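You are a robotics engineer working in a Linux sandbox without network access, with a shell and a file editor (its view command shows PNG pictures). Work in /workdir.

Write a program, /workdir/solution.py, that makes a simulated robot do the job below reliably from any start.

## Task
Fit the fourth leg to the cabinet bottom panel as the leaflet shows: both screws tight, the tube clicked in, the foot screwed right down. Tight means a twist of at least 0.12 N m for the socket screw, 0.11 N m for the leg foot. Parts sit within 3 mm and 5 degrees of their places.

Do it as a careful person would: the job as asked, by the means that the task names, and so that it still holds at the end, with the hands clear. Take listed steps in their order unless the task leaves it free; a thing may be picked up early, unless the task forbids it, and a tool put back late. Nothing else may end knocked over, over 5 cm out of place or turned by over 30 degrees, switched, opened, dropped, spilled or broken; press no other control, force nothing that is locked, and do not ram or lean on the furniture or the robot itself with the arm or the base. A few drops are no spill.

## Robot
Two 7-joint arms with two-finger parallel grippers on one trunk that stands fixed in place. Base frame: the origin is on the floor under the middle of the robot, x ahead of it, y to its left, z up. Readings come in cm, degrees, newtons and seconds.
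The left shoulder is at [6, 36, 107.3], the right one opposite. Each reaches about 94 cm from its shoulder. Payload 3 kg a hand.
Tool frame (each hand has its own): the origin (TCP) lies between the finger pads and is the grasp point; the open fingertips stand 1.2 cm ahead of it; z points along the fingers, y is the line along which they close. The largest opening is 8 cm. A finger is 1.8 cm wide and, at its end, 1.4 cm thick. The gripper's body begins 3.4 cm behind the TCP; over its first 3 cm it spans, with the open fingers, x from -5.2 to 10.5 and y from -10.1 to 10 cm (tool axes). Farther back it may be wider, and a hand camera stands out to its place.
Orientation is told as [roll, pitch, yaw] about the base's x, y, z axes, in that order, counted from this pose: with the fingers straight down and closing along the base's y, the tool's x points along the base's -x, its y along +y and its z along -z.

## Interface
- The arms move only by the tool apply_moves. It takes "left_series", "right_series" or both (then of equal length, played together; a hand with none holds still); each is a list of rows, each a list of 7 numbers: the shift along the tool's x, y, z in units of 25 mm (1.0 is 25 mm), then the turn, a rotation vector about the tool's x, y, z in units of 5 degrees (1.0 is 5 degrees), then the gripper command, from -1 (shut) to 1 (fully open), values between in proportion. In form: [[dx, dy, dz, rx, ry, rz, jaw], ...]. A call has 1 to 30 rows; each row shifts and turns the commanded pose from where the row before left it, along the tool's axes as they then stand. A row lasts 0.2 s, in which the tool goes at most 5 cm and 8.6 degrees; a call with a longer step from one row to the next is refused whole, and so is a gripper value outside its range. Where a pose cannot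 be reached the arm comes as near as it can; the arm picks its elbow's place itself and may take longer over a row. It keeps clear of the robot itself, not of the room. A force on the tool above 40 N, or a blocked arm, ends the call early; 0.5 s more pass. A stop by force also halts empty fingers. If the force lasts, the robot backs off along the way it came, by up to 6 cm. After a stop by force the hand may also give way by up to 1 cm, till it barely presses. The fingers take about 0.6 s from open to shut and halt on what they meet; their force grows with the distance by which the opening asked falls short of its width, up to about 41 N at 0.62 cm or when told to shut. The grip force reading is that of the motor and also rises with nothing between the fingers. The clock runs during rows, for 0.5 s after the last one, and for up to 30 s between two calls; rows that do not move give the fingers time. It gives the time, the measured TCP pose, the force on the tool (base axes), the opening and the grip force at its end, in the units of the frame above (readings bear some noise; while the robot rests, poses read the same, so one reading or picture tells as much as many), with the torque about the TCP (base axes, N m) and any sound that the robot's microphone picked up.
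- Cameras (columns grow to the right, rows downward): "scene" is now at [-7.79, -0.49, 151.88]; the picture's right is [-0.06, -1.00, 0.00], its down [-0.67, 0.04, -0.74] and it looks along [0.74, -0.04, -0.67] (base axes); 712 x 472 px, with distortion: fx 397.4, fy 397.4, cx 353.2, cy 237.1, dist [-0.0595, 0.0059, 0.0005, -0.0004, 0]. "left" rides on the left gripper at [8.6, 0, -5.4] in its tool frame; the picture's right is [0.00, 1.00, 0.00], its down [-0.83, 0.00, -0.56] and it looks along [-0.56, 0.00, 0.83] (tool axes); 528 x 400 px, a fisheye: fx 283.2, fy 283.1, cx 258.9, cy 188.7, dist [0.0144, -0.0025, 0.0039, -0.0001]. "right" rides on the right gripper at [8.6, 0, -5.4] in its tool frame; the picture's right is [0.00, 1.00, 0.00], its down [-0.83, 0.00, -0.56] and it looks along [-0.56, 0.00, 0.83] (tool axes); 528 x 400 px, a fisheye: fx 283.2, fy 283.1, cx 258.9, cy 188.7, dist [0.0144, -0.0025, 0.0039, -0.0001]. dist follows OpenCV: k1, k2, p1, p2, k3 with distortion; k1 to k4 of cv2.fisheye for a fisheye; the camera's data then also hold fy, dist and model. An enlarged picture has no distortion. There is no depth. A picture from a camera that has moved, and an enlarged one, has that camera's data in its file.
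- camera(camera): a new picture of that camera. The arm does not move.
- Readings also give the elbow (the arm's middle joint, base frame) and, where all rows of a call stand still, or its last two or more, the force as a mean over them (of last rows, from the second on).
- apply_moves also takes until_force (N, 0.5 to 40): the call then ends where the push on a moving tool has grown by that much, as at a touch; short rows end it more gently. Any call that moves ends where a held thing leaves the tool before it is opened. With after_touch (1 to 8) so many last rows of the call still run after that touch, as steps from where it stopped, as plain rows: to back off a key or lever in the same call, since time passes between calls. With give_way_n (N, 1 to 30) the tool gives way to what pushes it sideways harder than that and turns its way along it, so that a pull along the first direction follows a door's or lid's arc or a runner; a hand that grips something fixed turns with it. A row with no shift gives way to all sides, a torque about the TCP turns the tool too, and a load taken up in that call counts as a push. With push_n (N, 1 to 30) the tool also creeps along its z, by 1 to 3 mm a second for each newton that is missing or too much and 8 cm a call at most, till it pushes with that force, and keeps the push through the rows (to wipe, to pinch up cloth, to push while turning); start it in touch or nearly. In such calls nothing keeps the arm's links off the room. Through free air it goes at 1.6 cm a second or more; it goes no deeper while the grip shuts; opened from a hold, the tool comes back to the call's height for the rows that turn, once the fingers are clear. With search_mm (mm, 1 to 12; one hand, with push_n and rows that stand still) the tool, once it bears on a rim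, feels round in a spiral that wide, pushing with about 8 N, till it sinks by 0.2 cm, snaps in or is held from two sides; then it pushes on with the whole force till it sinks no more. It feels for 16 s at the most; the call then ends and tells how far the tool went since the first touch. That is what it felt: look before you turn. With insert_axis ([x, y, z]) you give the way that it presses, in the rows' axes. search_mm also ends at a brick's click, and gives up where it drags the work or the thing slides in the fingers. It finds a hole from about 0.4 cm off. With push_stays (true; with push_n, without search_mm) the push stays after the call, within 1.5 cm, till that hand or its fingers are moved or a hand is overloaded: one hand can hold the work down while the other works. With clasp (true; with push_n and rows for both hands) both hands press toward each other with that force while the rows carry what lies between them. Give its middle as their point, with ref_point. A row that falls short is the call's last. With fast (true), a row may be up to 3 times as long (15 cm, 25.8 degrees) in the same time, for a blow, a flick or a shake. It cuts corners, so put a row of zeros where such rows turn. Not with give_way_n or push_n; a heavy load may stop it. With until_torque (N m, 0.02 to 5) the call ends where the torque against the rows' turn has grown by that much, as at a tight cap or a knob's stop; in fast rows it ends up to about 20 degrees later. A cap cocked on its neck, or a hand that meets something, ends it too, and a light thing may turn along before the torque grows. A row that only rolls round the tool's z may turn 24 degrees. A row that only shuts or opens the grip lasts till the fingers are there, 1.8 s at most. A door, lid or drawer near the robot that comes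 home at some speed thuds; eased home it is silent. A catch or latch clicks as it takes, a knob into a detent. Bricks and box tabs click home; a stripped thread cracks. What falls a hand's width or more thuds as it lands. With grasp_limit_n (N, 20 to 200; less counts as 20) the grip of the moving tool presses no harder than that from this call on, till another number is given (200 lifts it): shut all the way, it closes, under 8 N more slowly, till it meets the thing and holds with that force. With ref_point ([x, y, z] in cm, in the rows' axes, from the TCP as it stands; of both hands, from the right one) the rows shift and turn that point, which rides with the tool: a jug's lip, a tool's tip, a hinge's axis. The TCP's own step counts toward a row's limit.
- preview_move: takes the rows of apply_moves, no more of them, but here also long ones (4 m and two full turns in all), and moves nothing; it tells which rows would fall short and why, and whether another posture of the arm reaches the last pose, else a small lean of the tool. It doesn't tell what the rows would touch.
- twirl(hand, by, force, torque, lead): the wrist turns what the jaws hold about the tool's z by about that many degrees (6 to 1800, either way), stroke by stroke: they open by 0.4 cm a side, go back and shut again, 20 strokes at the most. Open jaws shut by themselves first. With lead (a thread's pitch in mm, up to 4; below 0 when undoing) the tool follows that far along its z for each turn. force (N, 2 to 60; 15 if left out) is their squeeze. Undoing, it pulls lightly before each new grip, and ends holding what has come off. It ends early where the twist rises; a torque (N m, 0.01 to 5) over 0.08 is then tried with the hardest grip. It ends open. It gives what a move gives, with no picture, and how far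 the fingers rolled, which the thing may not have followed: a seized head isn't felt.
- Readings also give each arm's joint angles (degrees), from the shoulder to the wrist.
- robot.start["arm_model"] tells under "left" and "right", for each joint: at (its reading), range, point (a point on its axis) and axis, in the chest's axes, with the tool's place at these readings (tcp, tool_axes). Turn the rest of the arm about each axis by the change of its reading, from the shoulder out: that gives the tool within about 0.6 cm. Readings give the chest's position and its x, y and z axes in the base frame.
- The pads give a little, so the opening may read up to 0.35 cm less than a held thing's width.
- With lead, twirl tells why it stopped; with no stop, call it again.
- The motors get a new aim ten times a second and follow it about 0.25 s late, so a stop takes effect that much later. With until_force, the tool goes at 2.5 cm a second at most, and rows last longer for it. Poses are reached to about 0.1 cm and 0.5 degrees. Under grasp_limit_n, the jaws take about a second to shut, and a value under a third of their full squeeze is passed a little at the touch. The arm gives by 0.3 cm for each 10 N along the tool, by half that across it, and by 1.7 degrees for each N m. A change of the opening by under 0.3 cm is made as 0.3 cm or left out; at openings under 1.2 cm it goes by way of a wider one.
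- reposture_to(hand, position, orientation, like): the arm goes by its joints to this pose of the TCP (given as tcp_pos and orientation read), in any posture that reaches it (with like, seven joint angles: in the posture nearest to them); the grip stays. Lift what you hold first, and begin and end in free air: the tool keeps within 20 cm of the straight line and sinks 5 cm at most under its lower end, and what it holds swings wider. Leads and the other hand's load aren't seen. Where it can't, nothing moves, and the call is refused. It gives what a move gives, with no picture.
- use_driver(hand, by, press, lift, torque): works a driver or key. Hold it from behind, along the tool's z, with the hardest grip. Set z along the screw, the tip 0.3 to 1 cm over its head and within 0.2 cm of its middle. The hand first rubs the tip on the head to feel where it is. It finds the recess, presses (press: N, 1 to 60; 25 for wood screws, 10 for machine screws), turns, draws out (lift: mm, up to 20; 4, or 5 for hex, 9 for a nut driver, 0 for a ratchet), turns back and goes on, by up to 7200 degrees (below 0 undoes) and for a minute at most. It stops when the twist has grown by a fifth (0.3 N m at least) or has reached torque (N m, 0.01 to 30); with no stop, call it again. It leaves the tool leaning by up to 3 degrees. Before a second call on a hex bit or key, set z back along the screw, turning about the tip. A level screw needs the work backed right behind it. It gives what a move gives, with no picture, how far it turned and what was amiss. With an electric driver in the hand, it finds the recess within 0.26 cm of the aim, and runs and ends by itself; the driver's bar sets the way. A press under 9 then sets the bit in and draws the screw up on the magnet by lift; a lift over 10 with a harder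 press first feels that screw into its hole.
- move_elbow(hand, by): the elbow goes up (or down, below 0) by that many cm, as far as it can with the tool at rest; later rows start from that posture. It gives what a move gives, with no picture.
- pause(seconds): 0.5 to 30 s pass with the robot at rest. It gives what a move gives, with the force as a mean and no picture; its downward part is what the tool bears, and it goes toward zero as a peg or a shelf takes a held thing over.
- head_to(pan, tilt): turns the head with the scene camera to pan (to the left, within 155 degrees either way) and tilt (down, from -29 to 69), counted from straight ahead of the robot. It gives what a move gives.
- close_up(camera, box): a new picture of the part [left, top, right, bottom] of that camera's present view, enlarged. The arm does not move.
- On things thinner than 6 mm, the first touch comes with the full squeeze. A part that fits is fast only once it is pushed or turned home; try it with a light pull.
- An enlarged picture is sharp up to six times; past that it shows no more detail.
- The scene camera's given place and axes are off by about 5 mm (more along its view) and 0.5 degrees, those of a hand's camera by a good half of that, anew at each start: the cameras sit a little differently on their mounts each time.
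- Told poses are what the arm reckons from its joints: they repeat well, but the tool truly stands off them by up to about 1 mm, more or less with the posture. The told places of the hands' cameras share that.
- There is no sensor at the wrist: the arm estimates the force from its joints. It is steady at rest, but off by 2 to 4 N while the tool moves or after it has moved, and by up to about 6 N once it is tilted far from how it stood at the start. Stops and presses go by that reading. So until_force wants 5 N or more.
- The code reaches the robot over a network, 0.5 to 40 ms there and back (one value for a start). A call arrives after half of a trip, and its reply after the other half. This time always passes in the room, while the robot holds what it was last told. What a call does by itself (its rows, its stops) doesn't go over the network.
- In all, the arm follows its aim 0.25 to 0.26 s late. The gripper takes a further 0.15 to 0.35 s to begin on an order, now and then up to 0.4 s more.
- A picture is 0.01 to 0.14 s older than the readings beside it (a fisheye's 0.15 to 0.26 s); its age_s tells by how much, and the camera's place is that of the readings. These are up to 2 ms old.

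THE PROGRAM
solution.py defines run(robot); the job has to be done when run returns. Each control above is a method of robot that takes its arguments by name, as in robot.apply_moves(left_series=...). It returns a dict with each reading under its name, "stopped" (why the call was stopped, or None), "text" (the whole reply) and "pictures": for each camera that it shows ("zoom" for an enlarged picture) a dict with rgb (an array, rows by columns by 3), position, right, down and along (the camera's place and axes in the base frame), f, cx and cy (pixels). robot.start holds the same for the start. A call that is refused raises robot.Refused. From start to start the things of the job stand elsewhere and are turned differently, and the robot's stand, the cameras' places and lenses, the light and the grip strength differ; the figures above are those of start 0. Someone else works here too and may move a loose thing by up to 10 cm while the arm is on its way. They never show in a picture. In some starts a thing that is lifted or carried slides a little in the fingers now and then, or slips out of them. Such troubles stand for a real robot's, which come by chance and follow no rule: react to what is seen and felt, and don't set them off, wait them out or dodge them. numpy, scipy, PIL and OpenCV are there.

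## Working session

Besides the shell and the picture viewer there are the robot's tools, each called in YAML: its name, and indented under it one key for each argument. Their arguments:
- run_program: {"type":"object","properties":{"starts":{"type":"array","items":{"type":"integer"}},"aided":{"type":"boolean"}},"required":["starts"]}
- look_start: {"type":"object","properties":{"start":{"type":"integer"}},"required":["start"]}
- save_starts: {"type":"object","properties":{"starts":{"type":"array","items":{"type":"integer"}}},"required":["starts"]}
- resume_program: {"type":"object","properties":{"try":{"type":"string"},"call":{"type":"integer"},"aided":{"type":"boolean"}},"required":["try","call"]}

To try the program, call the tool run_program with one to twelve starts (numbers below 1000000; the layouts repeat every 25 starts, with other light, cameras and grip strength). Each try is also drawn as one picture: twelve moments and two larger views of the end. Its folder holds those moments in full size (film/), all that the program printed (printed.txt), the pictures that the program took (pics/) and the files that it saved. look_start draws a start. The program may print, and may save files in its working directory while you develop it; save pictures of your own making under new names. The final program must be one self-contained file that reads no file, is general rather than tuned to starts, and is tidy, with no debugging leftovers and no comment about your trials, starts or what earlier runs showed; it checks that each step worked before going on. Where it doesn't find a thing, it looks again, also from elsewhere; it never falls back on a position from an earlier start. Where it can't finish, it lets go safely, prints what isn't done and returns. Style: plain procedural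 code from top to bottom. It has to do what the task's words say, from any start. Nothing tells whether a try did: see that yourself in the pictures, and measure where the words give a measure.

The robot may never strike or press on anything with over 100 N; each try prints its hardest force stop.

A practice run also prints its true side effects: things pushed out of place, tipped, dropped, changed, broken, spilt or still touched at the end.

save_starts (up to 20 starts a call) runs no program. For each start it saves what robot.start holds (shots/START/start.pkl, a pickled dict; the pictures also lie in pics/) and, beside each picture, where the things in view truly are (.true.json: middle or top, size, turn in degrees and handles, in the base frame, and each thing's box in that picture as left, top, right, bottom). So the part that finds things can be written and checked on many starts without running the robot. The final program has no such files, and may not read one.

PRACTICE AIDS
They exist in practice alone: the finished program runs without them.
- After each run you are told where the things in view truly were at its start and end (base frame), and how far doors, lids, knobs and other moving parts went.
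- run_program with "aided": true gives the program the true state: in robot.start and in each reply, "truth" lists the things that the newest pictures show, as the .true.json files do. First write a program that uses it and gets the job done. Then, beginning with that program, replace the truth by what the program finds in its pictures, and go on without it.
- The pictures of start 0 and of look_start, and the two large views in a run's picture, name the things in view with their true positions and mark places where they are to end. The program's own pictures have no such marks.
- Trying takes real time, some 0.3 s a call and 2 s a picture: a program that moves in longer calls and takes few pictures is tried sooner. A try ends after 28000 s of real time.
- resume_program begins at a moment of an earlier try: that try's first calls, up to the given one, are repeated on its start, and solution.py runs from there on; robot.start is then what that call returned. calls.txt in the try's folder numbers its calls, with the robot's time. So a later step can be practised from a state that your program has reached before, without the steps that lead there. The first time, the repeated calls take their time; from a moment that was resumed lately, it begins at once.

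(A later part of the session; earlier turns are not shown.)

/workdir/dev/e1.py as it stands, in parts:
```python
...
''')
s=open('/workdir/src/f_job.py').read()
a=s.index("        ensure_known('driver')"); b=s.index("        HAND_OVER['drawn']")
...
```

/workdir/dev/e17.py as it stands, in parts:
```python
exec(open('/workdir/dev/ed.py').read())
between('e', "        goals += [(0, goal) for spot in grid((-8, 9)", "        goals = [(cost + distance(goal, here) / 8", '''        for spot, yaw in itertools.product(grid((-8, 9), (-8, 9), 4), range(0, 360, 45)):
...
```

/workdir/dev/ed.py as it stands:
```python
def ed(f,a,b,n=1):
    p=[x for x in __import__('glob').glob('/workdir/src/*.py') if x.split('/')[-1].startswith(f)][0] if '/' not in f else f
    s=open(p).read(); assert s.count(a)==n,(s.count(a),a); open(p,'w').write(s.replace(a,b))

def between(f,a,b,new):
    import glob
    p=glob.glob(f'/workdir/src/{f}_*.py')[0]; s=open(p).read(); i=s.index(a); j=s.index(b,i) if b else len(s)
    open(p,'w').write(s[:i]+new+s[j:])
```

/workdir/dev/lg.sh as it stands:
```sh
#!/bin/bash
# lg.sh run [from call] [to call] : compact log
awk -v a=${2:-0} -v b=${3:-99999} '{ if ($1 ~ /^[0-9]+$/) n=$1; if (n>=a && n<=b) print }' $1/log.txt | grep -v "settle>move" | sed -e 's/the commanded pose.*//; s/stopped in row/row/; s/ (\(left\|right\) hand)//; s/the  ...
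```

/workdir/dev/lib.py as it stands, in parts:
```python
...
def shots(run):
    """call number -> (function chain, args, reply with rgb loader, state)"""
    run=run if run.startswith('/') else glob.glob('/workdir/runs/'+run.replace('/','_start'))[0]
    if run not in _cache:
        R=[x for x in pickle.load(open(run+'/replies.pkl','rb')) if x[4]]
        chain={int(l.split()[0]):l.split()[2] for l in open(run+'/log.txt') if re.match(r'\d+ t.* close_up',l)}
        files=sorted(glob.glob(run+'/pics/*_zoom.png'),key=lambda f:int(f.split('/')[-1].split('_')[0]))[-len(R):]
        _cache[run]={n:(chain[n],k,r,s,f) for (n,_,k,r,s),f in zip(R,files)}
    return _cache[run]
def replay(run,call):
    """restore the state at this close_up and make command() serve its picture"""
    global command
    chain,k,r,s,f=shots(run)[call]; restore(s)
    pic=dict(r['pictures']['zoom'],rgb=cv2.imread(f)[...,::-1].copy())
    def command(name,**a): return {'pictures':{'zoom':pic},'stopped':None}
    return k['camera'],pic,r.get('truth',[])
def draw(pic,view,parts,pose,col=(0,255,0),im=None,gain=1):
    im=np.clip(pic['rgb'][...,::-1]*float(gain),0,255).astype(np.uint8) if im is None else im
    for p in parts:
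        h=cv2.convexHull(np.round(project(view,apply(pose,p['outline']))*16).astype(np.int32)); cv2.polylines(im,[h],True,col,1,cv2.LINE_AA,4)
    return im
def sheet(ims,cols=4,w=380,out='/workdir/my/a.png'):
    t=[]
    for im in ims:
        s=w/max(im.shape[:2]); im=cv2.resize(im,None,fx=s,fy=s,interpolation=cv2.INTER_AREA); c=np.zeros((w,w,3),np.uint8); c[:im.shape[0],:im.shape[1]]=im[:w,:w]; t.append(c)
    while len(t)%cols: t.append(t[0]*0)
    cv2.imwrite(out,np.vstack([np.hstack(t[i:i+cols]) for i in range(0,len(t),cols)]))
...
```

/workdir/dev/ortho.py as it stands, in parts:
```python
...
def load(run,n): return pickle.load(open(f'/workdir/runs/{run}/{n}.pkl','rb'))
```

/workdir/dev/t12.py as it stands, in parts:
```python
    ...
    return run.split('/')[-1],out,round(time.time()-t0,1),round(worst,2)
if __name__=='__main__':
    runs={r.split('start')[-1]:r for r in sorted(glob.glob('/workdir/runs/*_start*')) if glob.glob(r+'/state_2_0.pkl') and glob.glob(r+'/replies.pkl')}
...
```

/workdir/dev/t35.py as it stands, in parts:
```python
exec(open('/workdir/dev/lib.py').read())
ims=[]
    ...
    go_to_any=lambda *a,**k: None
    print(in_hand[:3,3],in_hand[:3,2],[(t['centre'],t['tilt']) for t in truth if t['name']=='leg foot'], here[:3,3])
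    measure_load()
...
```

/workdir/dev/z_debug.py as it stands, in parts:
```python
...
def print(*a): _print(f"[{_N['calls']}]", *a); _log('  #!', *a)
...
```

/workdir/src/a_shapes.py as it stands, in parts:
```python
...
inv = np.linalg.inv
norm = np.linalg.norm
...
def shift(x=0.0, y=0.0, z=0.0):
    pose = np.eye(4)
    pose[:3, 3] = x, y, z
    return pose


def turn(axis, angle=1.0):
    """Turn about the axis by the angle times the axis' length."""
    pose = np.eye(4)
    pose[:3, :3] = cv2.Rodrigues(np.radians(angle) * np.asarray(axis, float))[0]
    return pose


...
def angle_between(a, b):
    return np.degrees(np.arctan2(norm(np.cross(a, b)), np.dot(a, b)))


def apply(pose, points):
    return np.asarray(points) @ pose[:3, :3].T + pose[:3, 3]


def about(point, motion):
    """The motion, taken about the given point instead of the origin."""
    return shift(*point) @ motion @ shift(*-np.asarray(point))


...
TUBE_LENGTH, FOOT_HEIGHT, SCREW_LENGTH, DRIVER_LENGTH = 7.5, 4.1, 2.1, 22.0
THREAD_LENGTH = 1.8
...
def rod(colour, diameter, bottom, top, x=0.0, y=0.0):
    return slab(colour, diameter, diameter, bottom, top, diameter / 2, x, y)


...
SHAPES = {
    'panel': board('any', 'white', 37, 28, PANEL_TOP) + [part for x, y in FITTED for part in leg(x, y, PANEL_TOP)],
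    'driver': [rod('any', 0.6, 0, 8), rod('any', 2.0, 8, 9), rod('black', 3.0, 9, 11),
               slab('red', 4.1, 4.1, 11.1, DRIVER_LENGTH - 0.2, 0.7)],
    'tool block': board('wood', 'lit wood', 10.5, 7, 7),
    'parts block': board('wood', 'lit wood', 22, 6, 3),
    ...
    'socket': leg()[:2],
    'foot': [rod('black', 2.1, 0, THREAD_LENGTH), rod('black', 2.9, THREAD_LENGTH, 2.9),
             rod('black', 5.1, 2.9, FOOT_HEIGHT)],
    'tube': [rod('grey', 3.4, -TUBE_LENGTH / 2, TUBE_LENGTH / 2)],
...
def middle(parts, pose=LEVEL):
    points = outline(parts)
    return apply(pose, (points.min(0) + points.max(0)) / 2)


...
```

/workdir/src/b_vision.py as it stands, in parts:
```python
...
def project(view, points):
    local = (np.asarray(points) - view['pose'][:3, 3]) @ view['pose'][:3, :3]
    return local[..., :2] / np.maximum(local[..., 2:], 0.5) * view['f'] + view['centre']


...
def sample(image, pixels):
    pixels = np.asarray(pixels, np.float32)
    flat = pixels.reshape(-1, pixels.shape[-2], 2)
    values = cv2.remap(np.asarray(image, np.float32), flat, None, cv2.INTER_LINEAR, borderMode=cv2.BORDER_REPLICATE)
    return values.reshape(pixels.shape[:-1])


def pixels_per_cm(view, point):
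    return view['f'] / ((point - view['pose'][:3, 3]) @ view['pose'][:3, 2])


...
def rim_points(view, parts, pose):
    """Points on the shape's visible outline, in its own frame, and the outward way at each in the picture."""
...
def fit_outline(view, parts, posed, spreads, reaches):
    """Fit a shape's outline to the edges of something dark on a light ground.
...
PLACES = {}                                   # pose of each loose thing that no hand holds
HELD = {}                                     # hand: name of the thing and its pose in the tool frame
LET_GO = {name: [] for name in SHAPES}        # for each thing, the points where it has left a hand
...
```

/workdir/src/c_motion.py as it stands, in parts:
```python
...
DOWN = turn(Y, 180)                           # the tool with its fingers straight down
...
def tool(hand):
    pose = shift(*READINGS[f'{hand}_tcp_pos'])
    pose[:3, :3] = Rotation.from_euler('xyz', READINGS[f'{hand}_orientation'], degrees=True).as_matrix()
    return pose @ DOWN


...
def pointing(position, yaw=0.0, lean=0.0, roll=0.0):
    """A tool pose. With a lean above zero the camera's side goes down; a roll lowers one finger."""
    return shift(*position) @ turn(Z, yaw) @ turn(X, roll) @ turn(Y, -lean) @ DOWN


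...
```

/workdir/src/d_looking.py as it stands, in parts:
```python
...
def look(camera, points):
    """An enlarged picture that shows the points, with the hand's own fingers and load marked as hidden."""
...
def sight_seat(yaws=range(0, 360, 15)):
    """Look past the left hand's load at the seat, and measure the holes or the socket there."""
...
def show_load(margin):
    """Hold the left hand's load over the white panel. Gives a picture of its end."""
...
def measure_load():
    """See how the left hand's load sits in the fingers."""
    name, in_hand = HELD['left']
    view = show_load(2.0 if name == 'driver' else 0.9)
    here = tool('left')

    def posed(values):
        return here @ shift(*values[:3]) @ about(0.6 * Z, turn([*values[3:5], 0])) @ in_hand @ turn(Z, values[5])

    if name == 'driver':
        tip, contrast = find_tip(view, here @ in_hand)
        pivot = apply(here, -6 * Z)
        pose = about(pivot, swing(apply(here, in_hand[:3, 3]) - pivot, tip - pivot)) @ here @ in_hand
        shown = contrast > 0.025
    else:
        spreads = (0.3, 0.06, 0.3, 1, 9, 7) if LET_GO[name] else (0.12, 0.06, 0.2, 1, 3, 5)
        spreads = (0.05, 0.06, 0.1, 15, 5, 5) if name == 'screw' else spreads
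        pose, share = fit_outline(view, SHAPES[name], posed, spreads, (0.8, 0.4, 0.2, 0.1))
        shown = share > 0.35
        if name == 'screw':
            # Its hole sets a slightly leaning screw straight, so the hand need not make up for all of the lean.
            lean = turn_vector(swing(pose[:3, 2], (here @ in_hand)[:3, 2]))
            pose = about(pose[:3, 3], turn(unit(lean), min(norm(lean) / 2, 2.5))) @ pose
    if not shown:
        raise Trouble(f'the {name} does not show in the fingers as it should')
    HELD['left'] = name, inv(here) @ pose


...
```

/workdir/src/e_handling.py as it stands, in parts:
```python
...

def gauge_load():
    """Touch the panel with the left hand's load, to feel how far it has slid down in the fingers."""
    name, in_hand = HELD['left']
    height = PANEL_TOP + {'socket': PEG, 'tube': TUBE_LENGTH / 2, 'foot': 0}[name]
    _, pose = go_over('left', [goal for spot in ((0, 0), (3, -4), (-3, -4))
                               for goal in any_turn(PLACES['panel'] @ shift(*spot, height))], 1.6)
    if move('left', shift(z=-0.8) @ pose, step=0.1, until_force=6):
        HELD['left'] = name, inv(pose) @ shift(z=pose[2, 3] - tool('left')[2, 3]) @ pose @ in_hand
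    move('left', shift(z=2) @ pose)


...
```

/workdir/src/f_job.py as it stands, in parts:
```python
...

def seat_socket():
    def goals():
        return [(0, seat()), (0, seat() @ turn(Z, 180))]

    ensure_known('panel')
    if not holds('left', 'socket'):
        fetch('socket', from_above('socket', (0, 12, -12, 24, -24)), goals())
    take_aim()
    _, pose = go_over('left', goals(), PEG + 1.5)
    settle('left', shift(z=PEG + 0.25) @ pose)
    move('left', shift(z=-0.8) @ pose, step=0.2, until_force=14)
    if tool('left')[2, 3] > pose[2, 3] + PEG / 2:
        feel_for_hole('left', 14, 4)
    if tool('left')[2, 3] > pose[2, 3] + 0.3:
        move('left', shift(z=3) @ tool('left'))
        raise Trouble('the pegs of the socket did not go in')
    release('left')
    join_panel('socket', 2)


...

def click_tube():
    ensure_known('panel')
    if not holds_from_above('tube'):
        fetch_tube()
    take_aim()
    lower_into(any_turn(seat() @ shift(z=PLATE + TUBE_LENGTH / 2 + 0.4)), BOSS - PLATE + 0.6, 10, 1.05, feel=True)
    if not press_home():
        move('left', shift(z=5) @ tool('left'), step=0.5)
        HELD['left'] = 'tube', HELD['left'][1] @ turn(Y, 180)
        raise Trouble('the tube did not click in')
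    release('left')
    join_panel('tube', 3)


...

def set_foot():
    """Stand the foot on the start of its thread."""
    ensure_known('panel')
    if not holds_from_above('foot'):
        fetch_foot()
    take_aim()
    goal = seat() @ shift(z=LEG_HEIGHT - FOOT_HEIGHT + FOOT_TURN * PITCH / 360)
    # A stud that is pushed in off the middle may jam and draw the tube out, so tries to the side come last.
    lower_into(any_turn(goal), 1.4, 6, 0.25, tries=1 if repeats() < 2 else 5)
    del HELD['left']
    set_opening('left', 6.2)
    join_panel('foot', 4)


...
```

```bash
cd /workdir; cat > dev/t36.py <<'EOF'
exec(open('/workdir/dev/lib.py').read())
cases=[]
for run in sorted(glob.glob('/workdir/runs/0[2-5]*_start*')):
    if not os.path.exists(run+'/replies.pkl') or 'foot err' not in open(run+'/log.txt').read(): continue
    try: sh=shots(run)
    except Exception as e: continue
    for c in sh:
        if 'set_foot' in sh[c][0] and sh[c][0].endswith('measure_load>show_load>look'):
            try: cam,pic,truth=replay(run,c)
            except Exception as e: continue
            t=[t for t in truth if t['name']=='leg foot']
            if t and 'left' in HELD: cases.append((run,c)); print(run[-12:],c,HELD['left'][1][:3,3],len(LET_GO['foot']),apply(inv(tool('left')),t[0]['centre']),t[0]['tilt'],round(angle_between(tool('left')[:3,2],-Z)))
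pickle.dump(cases,open('/workdir/dev/footcases.pkl','wb'))
ims=[]
for run,c in cases[-12:-2:2]+cases[:1]:
    cam,pic,truth=replay(run,c)
    im=(255*(pic['rgb'][...,::-1]/255.)**0.45).astype(np.uint8); ims.append(im)
sheet(ims,3,500)
EOF
python3 dev/t36.py
```

```text
028_start100 348 [ 0.  -0.   3.9] 0 [-0.08  0.06  1.83] 0 0
028_start101 346 [ 0.  -0.   3.9] 0 [-0.06 -0.02  2.29] 1 0
028_start103 290 [ 0.  -0.   3.9] 0 [-0.06 -0.01  1.77] 0 0
028_start107 318 [0.  0.  3.9] 0 [-0.05  0.01  1.77] 0 0
028_start109 427 [0.  0.  3.9] 0 [0.01 0.01 1.94] 0 0
031_start109 374 [ 0.  -0.   3.9] 0 [-0.1  -0.02  1.92] 0 0
031_start112 311 [ 0.  -0.   3.9] 0 [-0.08 -0.01  1.84] 0 0
031_start113 310 [ 0.  -0.   3.9] 0 [-0.15  0.04  1.82] 5 0
031_start114 343 [ 0.  -0.   3.9] 0 [ 0.06 -0.04  1.76] 1 0
031_start117 374 [0.  0.  3.9] 0 [ 0.09 -0.    2.51] 0 0
031_start119 344 [0.  0.  3.9] 0 [-0.24  0.01  1.75] 1 0
031_start120 308 [0.  0.  3.9] 0 [-0.2  -0.04  1.91] 0 0
031_start121 299 [0.  0.  3.9] 0 [-0.03 -0.05  1.79] 0 0
041_start139 263 [0.  0.  3.9] 4 [0.06 0.04 1.84] 0 0
041_start143 289 [0.  0.  3.9] 5 [0.01 0.   2.61] 0 0
042_start146 442 [ 0.  -0.   3.9] 1 [-0.12  0.03  1.85] 0 0
044_start151 354 [0.  0.  3.9] 1 [-0.   -0.13  2.26] 0 0
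044_start152 380 [ 0.  -0.   3.9] 1 [-0.04  0.09  1.67] 3 0
044_start153 323 [0.  0.  3.9] 1 [ 0.05 -0.04  1.93] 0 0
044_start154 351 [ 0.  -0.   3.9] 1 [-0.17 -0.06  1.83] 0 0
044_start155 405 [ 0.  -0.   3.9] 1 [-0.07  0.02  1.94] 0 0
044_start157 474 [ 0.  -0.   3.9] 2 [-0.21 -0.06  1.68] 0 0
044_start158 435 [0.  0.  3.9] 2 [-0.09  0.    1.86] 0 0
044_start159 589 [ 0.  -0.   3.9] 0 [-0.16 -0.03  1.83] 0 0
044_start160 403 [0.  0.  3.9] 1 [-0.12  0.07  1.87] 0 0
044_start161 340 [0.  0.  3.9] 1 [ 0.15 -0.05  1.78] 0 0
050_start155 405 [ 0.  -0.   3.9] 1 [0.02 0.07 1.86] 0 0
050_start155 423 [-0.36  0.04  4.37] 1 [-0.06  0.02  2.26] 1 0
050_start155 511 [0.  0.  3.9] 5 [0.15 0.09 2.11] 1 0
050_start155 529 [-0.2  -0.02  4.19] 5 [0.09 0.11 2.1 ] 1 0
```

View /workdir/my/a.png

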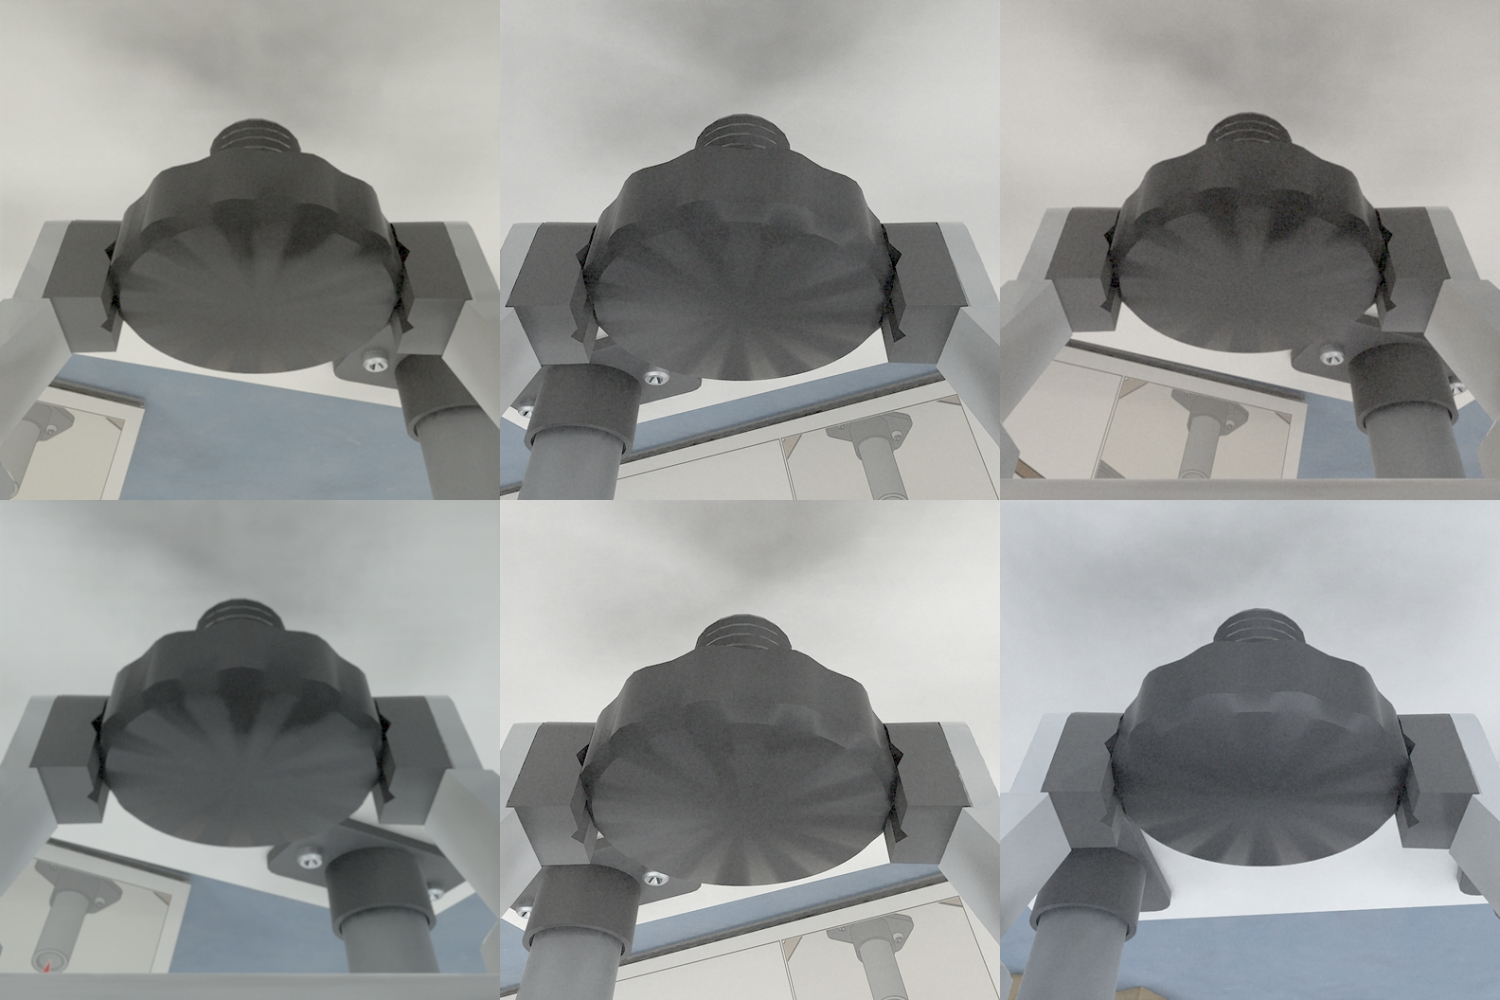

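```bash
cd /workdir; cat > dev/t37.py <<'EOF'
exec(open('/workdir/dev/lib.py').read())
cases=pickle.load(open('/workdir/dev/footcases.pkl','rb'))
go_to_any=lambda *a,**k: None
C=[]
for run,c in cases:
    cam,pic,truth=replay(run,c)
    t=[t for t in truth if t['name']=='leg foot'][0]
    if t['tilt']>1: continue
    v=show_load(0.9); here=tool('left')
    loc=apply(inv(here),t['centre'])
    C.append((run[-12:],v,here,loc))
def shape(p): return [rod('black',p[0],p[1],1.8),rod('black',2.9,1.8,2.9),rod('black',p[2],p[3],3.75),rod('black',p[4],3.75,4.1)]
def pose_of(here,loc,d=(0,0,0)): return here@shift(*(loc+d))@DOWN@shift(z=-2.05)
def edges(view,parts,pose,reach):
    scale=pixels_per_cm(view,middle(parts,pose))
    points,normals=rim_points(view,parts,pose)
    pixels=project(view,apply(pose,points))
    offsets=np.arange(-int(reach*scale)-2,int(reach*scale)+3)
    slopes=np.gradient(sample(view['grey'],pixels[:,None]+offsets[:,None]*normals[:,None]),axis=1)
    off=offsets[slopes.argmax(1)]/scale; strong=slopes.max(1)>max(0.25*np.percentile(slopes.max(1),80),1.0)
    return points[strong],off[strong]
def report(p):
    rows=[]
    for n,v,here,loc in C:
        pts,off=edges(v,shape(p),pose_of(here,loc),0.35)
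        r=norm(pts[:,:2],axis=1); front=-pts[:,0]/r
        g=[(r<1.3)&(front>0.8),(r<1.3)&(front<0.6),(pts[:,2]<3.3)&(r>2)&(front>0.7),(pts[:,2]<3.8)&(r>2)&(front<0.55),(pts[:,2]>4)&(front<-0.75),(pts[:,2]>4)&(front>-0.6)]
        rows.append([np.median(off[m]) if m.sum()>2 else np.nan for m in g])
    rows=np.array(rows); print(p,'tip front, tip side, ring front, ring side, face back, face side\n',np.round(np.nanmedian(rows,0),3),np.round(np.nanstd(rows,0),3))
if __name__=='__main__':
  for p in ([2.1,0,5.1,2.9,5.1],[2.1,0.1,5.3,2.9,5.0],[2.1,0.1,5.3,3.1,5.0],[2.2,0.2,5.3,3.05,5.0]): report(p)
EOF
python3 dev/t37.py
```

```text
[2.1, 0, 5.1, 2.9, 5.1] tip front, tip side, ring front, ring side, face back, face side
 [-0.15 -0.03  0.09  0.09 -0.02 -0.06] [0.05 0.03 0.06 0.06 0.06 0.07]
[2.1, 0.1, 5.3, 2.9, 5.0] tip front, tip side, ring front, ring side, face back, face side
 [-0.09 -0.02 -0.02 -0.02  0.   -0.02] [0.05 0.03 0.06 0.04 0.06 0.07]
[2.1, 0.1, 5.3, 3.1, 5.0] tip front, tip side, ring front, ring side, face back, face side
 [-0.09  0.    0.12  0.02  0.   -0.02] [0.05 0.03 0.06 0.05 0.06 0.07]
[2.2, 0.2, 5.3, 3.05, 5.0] tip front, tip side, ring front, ring side, face back, face side
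 [-0.07 -0.02  0.1  -0.01  0.   -0.02] [0.05 0.03 0.06 0.05 0.06 0.07]
```

```bash
cd /workdir; cat > dev/t38.py <<'EOF'
src=open('/workdir/dev/t37.py').read().replace("if t['tilt']>1: continue","").replace("loc))\ndef shape","loc,t['tilt']))\ndef shape").split("if __name__")[0]
exec(src)
S=[rod('black',1.6,0,0.2),rod('black',2.05,0.2,1.8),rod('black',2.9,1.8,2.9),rod('black',5.26,2.9,3.75),rod('black',5.0,3.75,4.1)]
in_hand=inv(pointing((0,0,3.9)))
for parts,spreads in ((SHAPES['foot'],(0.12, 0.06, 0.2, 1, 3, 5)),(SHAPES['foot'],(0.3, 0.06, 0.3, 1, 9, 7)),(S,(0.12, 0.06, 0.2, 1, 3, 5)),(S,(0.3, 0.06, 0.3, 1, 9, 7)),(S,(0.2, 0.06, 0.4, 1, 3, 5)),(S,(0.2, 0.06, 0.4, 1, 1.5, 5))):
    E=[]
    for n,v,here,loc,tilt in C:
        def posed(values): return here @ shift(*values[:3]) @ about(0.6 * Z, turn([*values[3:5], 0])) @ in_hand @ turn(Z, values[5])
        pose,share=fit_outline(v,parts,posed,spreads,(0.8,0.4,0.2,0.1))
        L=inv(here)@pose
        if tilt<=1: E.append([*(L[:3,3]-loc-[0,0,2.05]),np.degrees(L[0,2]),share])
        elif parts is S: print('   tilted',n,tilt,loc,L[:3,3],np.degrees(L[0,2]).round(1))
    E=np.array(E); print(len(parts),spreads,'mean',E.mean(0),'sd',E.std(0),'max',np.abs(E).max(0)[:4],'minshare %.2f'%E[:,4].min())
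EOF
python3 dev/t38.py
```

```text
3 (0.12, 0.06, 0.2, 1, 3, 5) mean [-0.03  0.    0.04  1.45  0.59] sd [0.1  0.06 0.05 0.8  0.05] max [0.24 0.15 0.12 3.77] minshare 0.45
3 (0.3, 0.06, 0.3, 1, 9, 7) mean [-0.19  0.    0.11  2.87  0.62] sd [0.13 0.06 0.07 1.22 0.04] max [0.45 0.15 0.28 5.59] minshare 0.54
   tilted 031_start113 5 [-0.15  0.04  1.82] [-0.36  0.05  3.9 ] 5.9
   tilted 044_start152 3 [-0.04  0.09  1.67] [-0.18  0.11  3.77] 2.3
5 (0.12, 0.06, 0.2, 1, 3, 5) mean [-0.02 -0.    0.    0.81  0.76] sd [0.07 0.06 0.05 0.53 0.04] max [0.18 0.16 0.12 2.  ] minshare 0.69
   tilted 031_start113 5 [-0.15  0.04  1.82] [-0.37  0.05  3.9 ] 5.0
   tilted 044_start152 3 [-0.04  0.09  1.67] [-0.22  0.12  3.8 ] 2.4
5 (0.3, 0.06, 0.3, 1, 9, 7) mean [-0.04 -0.    0.02  0.61  0.76] sd [0.07 0.06 0.06 0.59 0.04] max [0.17 0.16 0.17 2.04] minshare 0.65
   tilted 031_start113 5 [-0.15  0.04  1.82] [-0.36  0.05  3.9 ] 6.0
   tilted 044_start152 3 [-0.04  0.09  1.67] [-0.18  0.12  3.78] 1.9
5 (0.2, 0.06, 0.4, 1, 3, 5) mean [-0.04 -0.    0.02  0.78  0.76] sd [0.07 0.06 0.06 0.54 0.04] max [0.17 0.15 0.15 2.03] minshare 0.69
   tilted 031_start113 5 [-0.15  0.04  1.82] [-0.19  0.07  3.82] 3.6
   tilted 044_start152 3 [-0.04  0.09  1.67] [-0.05  0.04  3.7 ] 1.2
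5 (0.2, 0.06, 0.4, 1, 1.5, 5) mean [-0.03 -0.    0.02  0.56  0.76] sd [0.06 0.06 0.06 0.46 0.04] max [0.16 0.15 0.16 1.9 ] minshare 0.69
```

```bash
cd /workdir; python3 - <<'EOF'
exec(open('/workdir/dev/ed.py').read())
ed('a', """    'foot': [rod('black', 2.1, 0, THREAD_LENGTH), rod('black', 2.9, THREAD_LENGTH, 2.9),
             rod('black', 5.1, 2.9, FOOT_HEIGHT)],""", """    'foot': [rod('black', 1.6, 0, 0.2), rod('black', 2.05, 0.2, THREAD_LENGTH), rod('black', 2.9, THREAD_LENGTH, 2.9),
             rod('black', 5.26, 2.9, 3.75), rod('black', 5.0, 3.75, FOOT_HEIGHT)],""")
EOF
cat > dev/t39.py <<'EOF'
exec(open('/workdir/dev/lib.py').read())
go_to_any=lambda *a,**k: None
name=sys.argv[1]; step={'tube':'click_tube','socket':'seat_socket'}[name]; tn='leg '+name
C=[]
for run in sorted(glob.glob('/workdir/runs/0[3-5]*_start*')):
    if not os.path.exists(run+'/replies.pkl') or name+' err' not in open(run+'/log.txt').read(): continue
    try: sh=shots(run)
    except Exception as e: continue
    for c in sh:
        if step in sh[c][0] and sh[c][0].endswith('measure_load>show_load>look'):
            try: cam,pic,truth=replay(run,c)
            except Exception as e: continue
            t=[t for t in truth if t['name']==tn]
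            if t and 'left' in HELD and not any(abs(x[3]-t[0]['centre'][0])<1e-9 and x[0][-3:]==run[-3:] for x in C):
                here=tool('left'); C.append((run[-12:],show_load(0.9),here,t[0]['centre'][0],apply(inv(here),t[0]['centre']),min(t[0]['tilt'],180-t[0]['tilt']),HELD['left'][1],len(LET_GO[name])))
print(len(C))
cz=0.85 if name=='socket' else 0
def test(parts,spreads,verbose=False):
    E=[]
    for n,v,here,_,loc,tilt,in_hand,lg in C:
        def posed(values): return here @ shift(*values[:3]) @ about(0.6 * Z, turn([*values[3:5], 0])) @ in_hand @ turn(Z, values[5])
        pose,share=fit_outline(v,parts,posed,spreads,(0.8,0.4,0.2,0.1))
        L=inv(here)@pose; e=apply(L,[0,0,cz])-loc; et=angle_between(pose[:3,2],Z)-tilt
        E.append([*e,et,share,*(apply(in_hand,[0,0,cz])-loc)])
        if verbose and (np.abs(e).max()>0.15 or abs(et)>2): print('   ',n,lg,'err',e,'prior err',apply(in_hand,[0,0,cz])-loc,'tilt %.1f/%d'%(et+tilt,tilt),'%.2f'%share)
    E=np.array(E); print(spreads,'mean',E.mean(0)[:5],'sd',E.std(0)[:5],'max',np.abs(E).max(0)[:4],'minshare %.2f'%E[:,4].min())
if __name__=='__main__':
    test(SHAPES[name],(0.12,0.06,0.2,1,3,5),True); test(SHAPES[name],(0.3,0.06,0.3,1,9,7),True); test(SHAPES[name],(0.25,0.06,0.4,1,5,7))
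EOF
python3 dev/t39.py tube; python3 dev/t39.py socket
```

```text
24
    031_start109 0 err [-0.19  0.02  0.16] prior err [-0.08  0.02  0.61] tilt 1.8/0 1.00
    031_start112 0 err [-0.05  0.   -0.26] prior err [-0.2  -0.01 -0.44] tilt 0.5/0 0.84
    031_start119 0 err [ 0.12 -0.05 -0.4 ] prior err [ 0.05 -0.1  -0.58] tilt 1.1/1 0.97
    031_start120 0 err [ 0.07 -0.04 -0.47] prior err [-0.04 -0.09 -0.72] tilt 1.1/1 0.82
    031_start121 0 err [-0.2  -0.07  0.03] prior err [-0.16 -0.09  0.26] tilt 1.2/1 1.00
    041_start139 2 err [ 0.03  0.04 -0.29] prior err [ 0.08  0.02 -0.25] tilt 0.4/0 1.00
    041_start143 2 err [ 0.01  0.04 -0.25] prior err [-0.02  0.01 -0.26] tilt 0.1/0 1.00
    042_start146 3 err [ 0.01 -0.08 -0.22] prior err [ 0.07 -0.06 -0.11] tilt 0.2/0 0.99
    044_start151 2 err [ 0.26  0.11 -0.13] prior err [0.53 0.11 0.2 ] tilt 3.6/5 0.81
    044_start153 1 err [-0.06  0.05 -0.17] prior err [-0.    0.04 -0.03] tilt 0.6/0 1.00
    044_start154 1 err [ 0.03  0.16 -0.23] prior err [ 0.07  0.13 -0.18] tilt 0.3/0 1.00
    044_start155 2 err [ 0.11 -0.08 -0.43] prior err [ 0.07 -0.09 -0.47] tilt 0.7/1 0.94
    044_start159 2 err [ 0.05  0.05 -0.17] prior err [-0.14  0.07 -0.38] tilt 1.6/1 1.00
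    044_start160 1 err [ 0.12  0.02 -0.27] prior err [-0.02  0.02 -0.49] tilt 2.0/1 0.92
    044_start161 1 err [ 0.    0.07 -0.27] prior err [-0.    0.05 -0.3 ] tilt 0.6/0 1.00
    048_start150 3 err [-0.2   0.04 -0.04] prior err [-0.21 -0.    0.03] tilt 1.3/2 1.00
(0.12, 0.06, 0.2, 1, 3, 5) mean [-0.02  0.02 -0.15  0.22  0.96] sd [0.11 0.06 0.17 0.9  0.07] max [0.26 0.16 0.47 1.99] minshare 0.81
    031_start112 0 err [ 0.01  0.   -0.29] prior err [-0.2  -0.01 -0.44] tilt 0.1/0 0.85
    031_start114 0 err [-0.01  0.08 -0.16] prior err [-0.21  0.05 -0.1 ] tilt 2.2/2 0.88
    031_start119 0 err [ 0.11 -0.05 -0.37] prior err [ 0.05 -0.1  -0.58] tilt 0.9/1 0.95
    031_start120 0 err [ 0.08 -0.04 -0.43] prior err [-0.04 -0.09 -0.72] tilt 0.9/1 0.81
    031_start121 0 err [-0.15 -0.07 -0.05] prior err [-0.16 -0.09  0.26] tilt 1.0/1 1.00
    041_start139 2 err [-0.    0.04 -0.26] prior err [ 0.08  0.02 -0.25] tilt 0.4/0 1.00
    041_start143 2 err [ 0.03  0.04 -0.27] prior err [-0.02  0.01 -0.26] tilt 0.3/0 1.00
    042_start145 4 err [-0.04  0.08 -0.17] prior err [-0.16  0.04 -0.1 ] tilt 4.6/5 0.99
    042_start146 3 err [-0.   -0.08 -0.21] prior err [ 0.07 -0.06 -0.11] tilt 0.2/0 0.99
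    044_start151 2 err [-0.04  0.14 -0.22] prior err [0.53 0.11 0.2 ] tilt 3.5/5 1.00
    044_start153 1 err [-0.07  0.05 -0.18] prior err [-0.    0.04 -0.03] tilt 0.4/0 1.00
    044_start154 1 err [-0.01  0.16 -0.2 ] prior err [ 0.07  0.13 -0.18] tilt 0.4/0 1.00
    044_start155 2 err [ 0.12 -0.08 -0.44] prior err [ 0.07 -0.09 -0.47] tilt 0.7/1 0.94
    044_start158 3 err [-0.07  0.08 -0.05] prior err [0.32 0.07 0.53] tilt 3.0/5 1.00
    044_start159 2 err [ 0.1   0.05 -0.22] prior err [-0.14  0.07 -0.38] tilt 1.5/1 1.00
    044_start160 1 err [ 0.13  0.02 -0.26] prior err [-0.02  0.02 -0.49] tilt 1.8/1 0.92
    044_start161 1 err [-0.01  0.07 -0.25] prior err [-0.    0.05 -0.3 ] tilt 0.6/0 1.00
(0.3, 0.06, 0.3, 1, 9, 7) mean [-0.02  0.03 -0.18  0.07  0.97] sd [0.08 0.06 0.13 0.69 0.05] max [0.15 0.16 0.44 2.01] minshare 0.81
(0.25, 0.06, 0.4, 1, 5, 7) mean [-0.    0.03 -0.21 -0.07  0.97] sd [0.06 0.06 0.09 0.7  0.05] max [0.13 0.15 0.44 2.08] minshare 0.81
55
    035_start127 0 err [-0.15  0.05  0.06] prior err [-0.26  0.08  0.16] tilt 1.3/2 0.79
    037_start132 0 err [-0.16  0.02 -0.02] prior err [-0.1   0.02 -0.1 ] tilt 0.7/0 0.70
    040_start137 0 err [-0.16  0.   -0.02] prior err [-0.2   0.01 -0.01] tilt 1.3/0 1.00
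    041_start143 1 err [ 0.2   0.11 -0.3 ] prior err [ 0.19  0.02 -0.87] tilt 0.8/13 0.51
    042_start138 1 err [-0.67  0.05  0.57] prior err [-0.84  0.08  0.18] tilt 0.5/10 0.33
    042_start142 0 err [-0.13 -0.07 -0.03] prior err [-0.18 -0.07 -0.06] tilt 14.2/12 0.82
    042_start146 0 err [-0.19 -0.01  0.01] prior err [-0.14 -0.    0.07] tilt 1.1/0 0.70
    044_start150 0 err [-0.17 -0.02 -0.04] prior err [-0.18 -0.02 -0.06] tilt 13.3/12 0.88
    044_start154 0 err [-0.15 -0.15 -0.01] prior err [-0.16 -0.17 -0.08] tilt 1.1/0 0.73
    044_start160 0 err [-0.17  0.09  0.07] prior err [-0.21  0.11  0.12] tilt 0.7/0 0.75
(0.12, 0.06, 0.2, 1, 3, 5) mean [-0.09  0.    0.01  0.29  0.77] sd [0.1  0.05 0.09 2.27 0.12] max [ 0.67  0.15  0.57 12.23] minshare 0.33
    035_start125 0 err [-0.06  0.06  0.02] prior err [-0.07  0.04  0.03] tilt 14.4/12 0.82
    037_start132 0 err [-0.17  0.02 -0.01] prior err [-0.1   0.02 -0.1 ] tilt 0.7/0 0.71
    041_start142 0 err [-0.04 -0.03 -0.08] prior err [-0.11 -0.03 -0.09] tilt 14.5/12 0.74
    041_start143 1 err [ 0.09  0.09 -0.21] prior err [ 0.19  0.02 -0.87] tilt 1.4/13 0.56
    042_start142 0 err [-0.09 -0.07 -0.06] prior err [-0.18 -0.07 -0.06] tilt 15.5/12 0.79
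    042_start146 0 err [-0.2  -0.01  0.02] prior err [-0.14 -0.    0.07] tilt 1.1/0 0.69
    044_start150 0 err [-0.15 -0.02 -0.05] prior err [-0.18 -0.02 -0.06] tilt 13.5/12 0.87
    044_start154 0 err [-0.14 -0.15 -0.02] prior err [-0.16 -0.17 -0.08] tilt 1.2/0 0.74
    044_start160 0 err [-0.15  0.09  0.06] prior err [-0.21  0.11  0.12] tilt 0.8/0 0.76
(0.3, 0.06, 0.3, 1, 9, 7) mean [-0.07  0.    0.    0.53  0.78] sd [0.05 0.05 0.05 1.83 0.1 ] max [ 0.2   0.15  0.21 11.62] minshare 0.56
(0.25, 0.06, 0.4, 1, 5, 7) mean [-0.08  0.    0.    0.51  0.78] sd [0.05 0.05 0.05 1.67 0.1 ] max [ 0.2   0.15  0.16 10.58] minshare 0.55
```

```bash
cd /workdir; python3 - <<'EOF'
exec(open('/workdir/dev/ed.py').read())
s=open('/workdir/src/e_handling.py').read(); s=s[:s.index('def gauge_load')]; open('/workdir/src/e_handling.py','w').write(s)
s=open('/workdir/src/f_job.py').read()
import re
s=re.sub(r'( +)take_aim\(\)\n', r'\1sight_seat()\n\1measure_load()\n', s); open('/workdir/src/f_job.py','w').write(s)
ed('d', """        spreads = (0.3, 0.06, 0.3, 1, 9, 7) if LET_GO[name] else (0.12, 0.06, 0.2, 1, 3, 5)
        spreads = (0.05, 0.06, 0.1, 15, 5, 5) if name == 'screw' else spreads
""", """        spreads = (0.05, 0.06, 0.1, 15, 5, 5) if name == 'screw' else (0.25, 0.06, 0.4, 1, 7, 7)
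""")
EOF
W=170 dev/lg.sh runs/050_start155 530 582 | grep -v "outline share"; cat > dev/t40.py <<'EOF'
exec(open('/workdir/dev/lib.py').read())
run='050/155'; name='foot'
sh=shots(run); c=[n for n in sh if n>581][1]
cam,pic,truth=replay(run,c); P=PLACES[name]; print(middle(SHAPES[name],P),P[:3,2],[t for t in truth if t['name']=='leg foot'])
v=look(cam,np.array([[70,0,74.]])); im=draw(pic,v,SHAPES[name],P); im=draw(pic,v,SHAPES['panel'],PLACES['panel'],im=im); sheet([im],1,600)
EOF
python3 dev/t40.py
```

```text
531 t706 lower_into>go_over>travel L [74.15 19.39 90.46] [ 0 6 54] F[ 0 -2 0] w5.08 j[108 68 82 36]
533 t710 set_foot>lower_into>move L [74.07 19.23 87.98] [ 0 6 54] F[1 1 1] w5.08 j[109 69 80 36] |stopped: row 9: TOUCH; 
534 t710 set_foot>lower_into>move L [74.04 19.22 88.9 ] [ 0 6 54] F[1 2 0] w5.08 j[108 69 80 36]
 #! Trouble: the foot does not go in
535 t712 recover>move L [73.99 19.27 93.93] [ 0 6 54] F[ 0 0 -2] w5.05 j[106 66 84 37]
537 t715 survey>park>travel L [67.88 53.06 94.97] [ 0 6 53] F[-1 0 -1] w0.0 j[102 62 83 4] |stopped: row 9: the held thing left the tool; 
 #! Trouble: the foot slipped out of the left hand
539 t717 survey>park>travel L [ 39.99 54.99 103.98] [ 0 0 53] F[0 1 2] w0.0 j[ 62 52 80 -18]
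540 t720 survey>park>reposture reposture_to L [ 40.03 55.08 103.97] [ 0 0 53] F[1 3 0] w0.0 j[-28 -16 58 36]
541 t720 recover>survey>look close_up
543 t723 inspect>go_to_any>travel L [67.31 46.72 87.94] [ 0 0 60] F[ 0 3 -1] w0.0 j[-19 13 43 41]
545 t724 inspect>sight>look close_up
 # seen foot err [ 0.15 0.09 -0.03] tilt 60.0/60 yaw -43.8
547 t734 lift>take>travel L [62.1 44.36 85.39] [ 15 28 -120] F[ 0 1 -3] w7.37 j[-28 -88 -1 -46]
549 t735 take>sight>look close_up
 # seen foot err [ 0.13 -0.05 -0.03] tilt 60.0/60 yaw -48.6
551 t736 lift>take>travel L [61.89 44.74 85.31] [ 14 28 -125] F[ 1 0 -1] w7.37 j[-30 -95 -5 -44]
554 t741 take>grip>move L [66.52 47.01 76.85] [ 15 28 -125] F[ 1 3 -3] w7.37 j[ -14 -115 -2 -24]
555 t743 take>grip>set_opening L [66.57 46.99 76.85] [ 15 28 -125] F[ 0 3 -3] w5.1 j[ -14 -115 -2 -24]
556 t744 take>lift_off>move L [66.61 46.95 80.84] [ 15 28 -125] F[ 0 1 -3] w5.1 j[ -28 -101 -8 -35]
558 t748 set_down>go_over>travel L [67.93 54.91 79.91] [ 0 -30 -120] F[-1 -1 -2] w5.1 j[ 34 -10 74 -136]
559 t750 carry>set_down>move L [67.99 54.83 77.73] [ 0 -30 -120] F[-1 -1 2] w5.1 j[ 33 -10 73 -136] |stopped: row 8: TOUCH; 
560 t751 set_down>release>set_opening L [67.99 54.83 77.73] [ 0 -30 -120] F[-1 -1 2] w7.39 j[ 33 -10 73 -136]
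561 t752 set_down>release>move L [69.5 57.38 82.96] [ 0 -30 -120] F[-1 0 -2] w7.39 j[ 33 -10 81 -136]
563 t754 fetch>take>travel L [67.86 54.84 87.84] [ 0 0 -105] F[ 1 0 -1] w7.39 j[ 27 -20 46 -109]
565 t755 take>sight>look close_up
 # seen foot err [0.11 0.06 0.05] tilt 0.0/0 yaw -13.8
567 t756 fetch>take>travel L [68. 54.85 87.87] [ 0 0 -106] F[ 1 2 -1] w7.39 j[ 27 -21 47 -110]
569 t759 take>grip>move L [67.85 54.84 77.86] [ 0 0 -106] F[0 2 0] w7.39 j[ 22 -26 38 -107]
570 t761 take>grip>set_opening L [67.85 54.85 77.86] [ 0 0 -106] F[0 2 1] w5.08 j[ 22 -26 38 -107]
571 t762 take>lift_off>move L [67.81 54.92 81.9 ] [ 0 0 -106] F[ 2 3 -1] w5.02 j[ 24 -24 41 -108]
573 t764 sight_seat>go_to_any>travel L [70.11 36.32 90.8 ] [ 0 0 -105] F[ 1 1 -1] w3.65 j[ 30 -20 49 -93] |stopped: row 8: the held thing left the tool; 
 #! Trouble: the foot slipped out of the left hand
574 t766 recover>move L [70.1 36.28 95.81] [ 0 0 -105] F[ 0 2 -2] w0.0 j[ 32 -17 54 -95]
576 t769 survey>park>travel L [ 40.17 55.03 104.02] [ 0 0 -105] F[-1 -1 -1] w0.0 j[ 17 9 56 -142]
577 t769 recover>survey>look close_up
579 t773 inspect>go_to_any>travel L [66.86 41.36 87.95] [ 0 0 -105] F[-1 1 -2] w0.0 j[ 28 -19 43 -98]
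581 t774 inspect>sight>look close_up
 # seen foot err [ 0.1 -0.05 0.08] tilt 60.0/59 yaw 80.1
 #! Trouble: no hand can move the foot
582 t780 recover>move L [66.91 41.33 92.89] [ 0 0 -105] F[-1 3 0] w0.0 j[ 30 -16 48 -100]
[66.5  41.15 75.88] [-0.    0.87  0.5 ] [{'name': 'leg foot', 'centre': [66.4, 41.2, 75.8], 'size': [5.2, 5.2, 4.1], 'yaw': -170.0, 'tilt': 59, 'foot_top_z': [72.1, 79.6]}]
```

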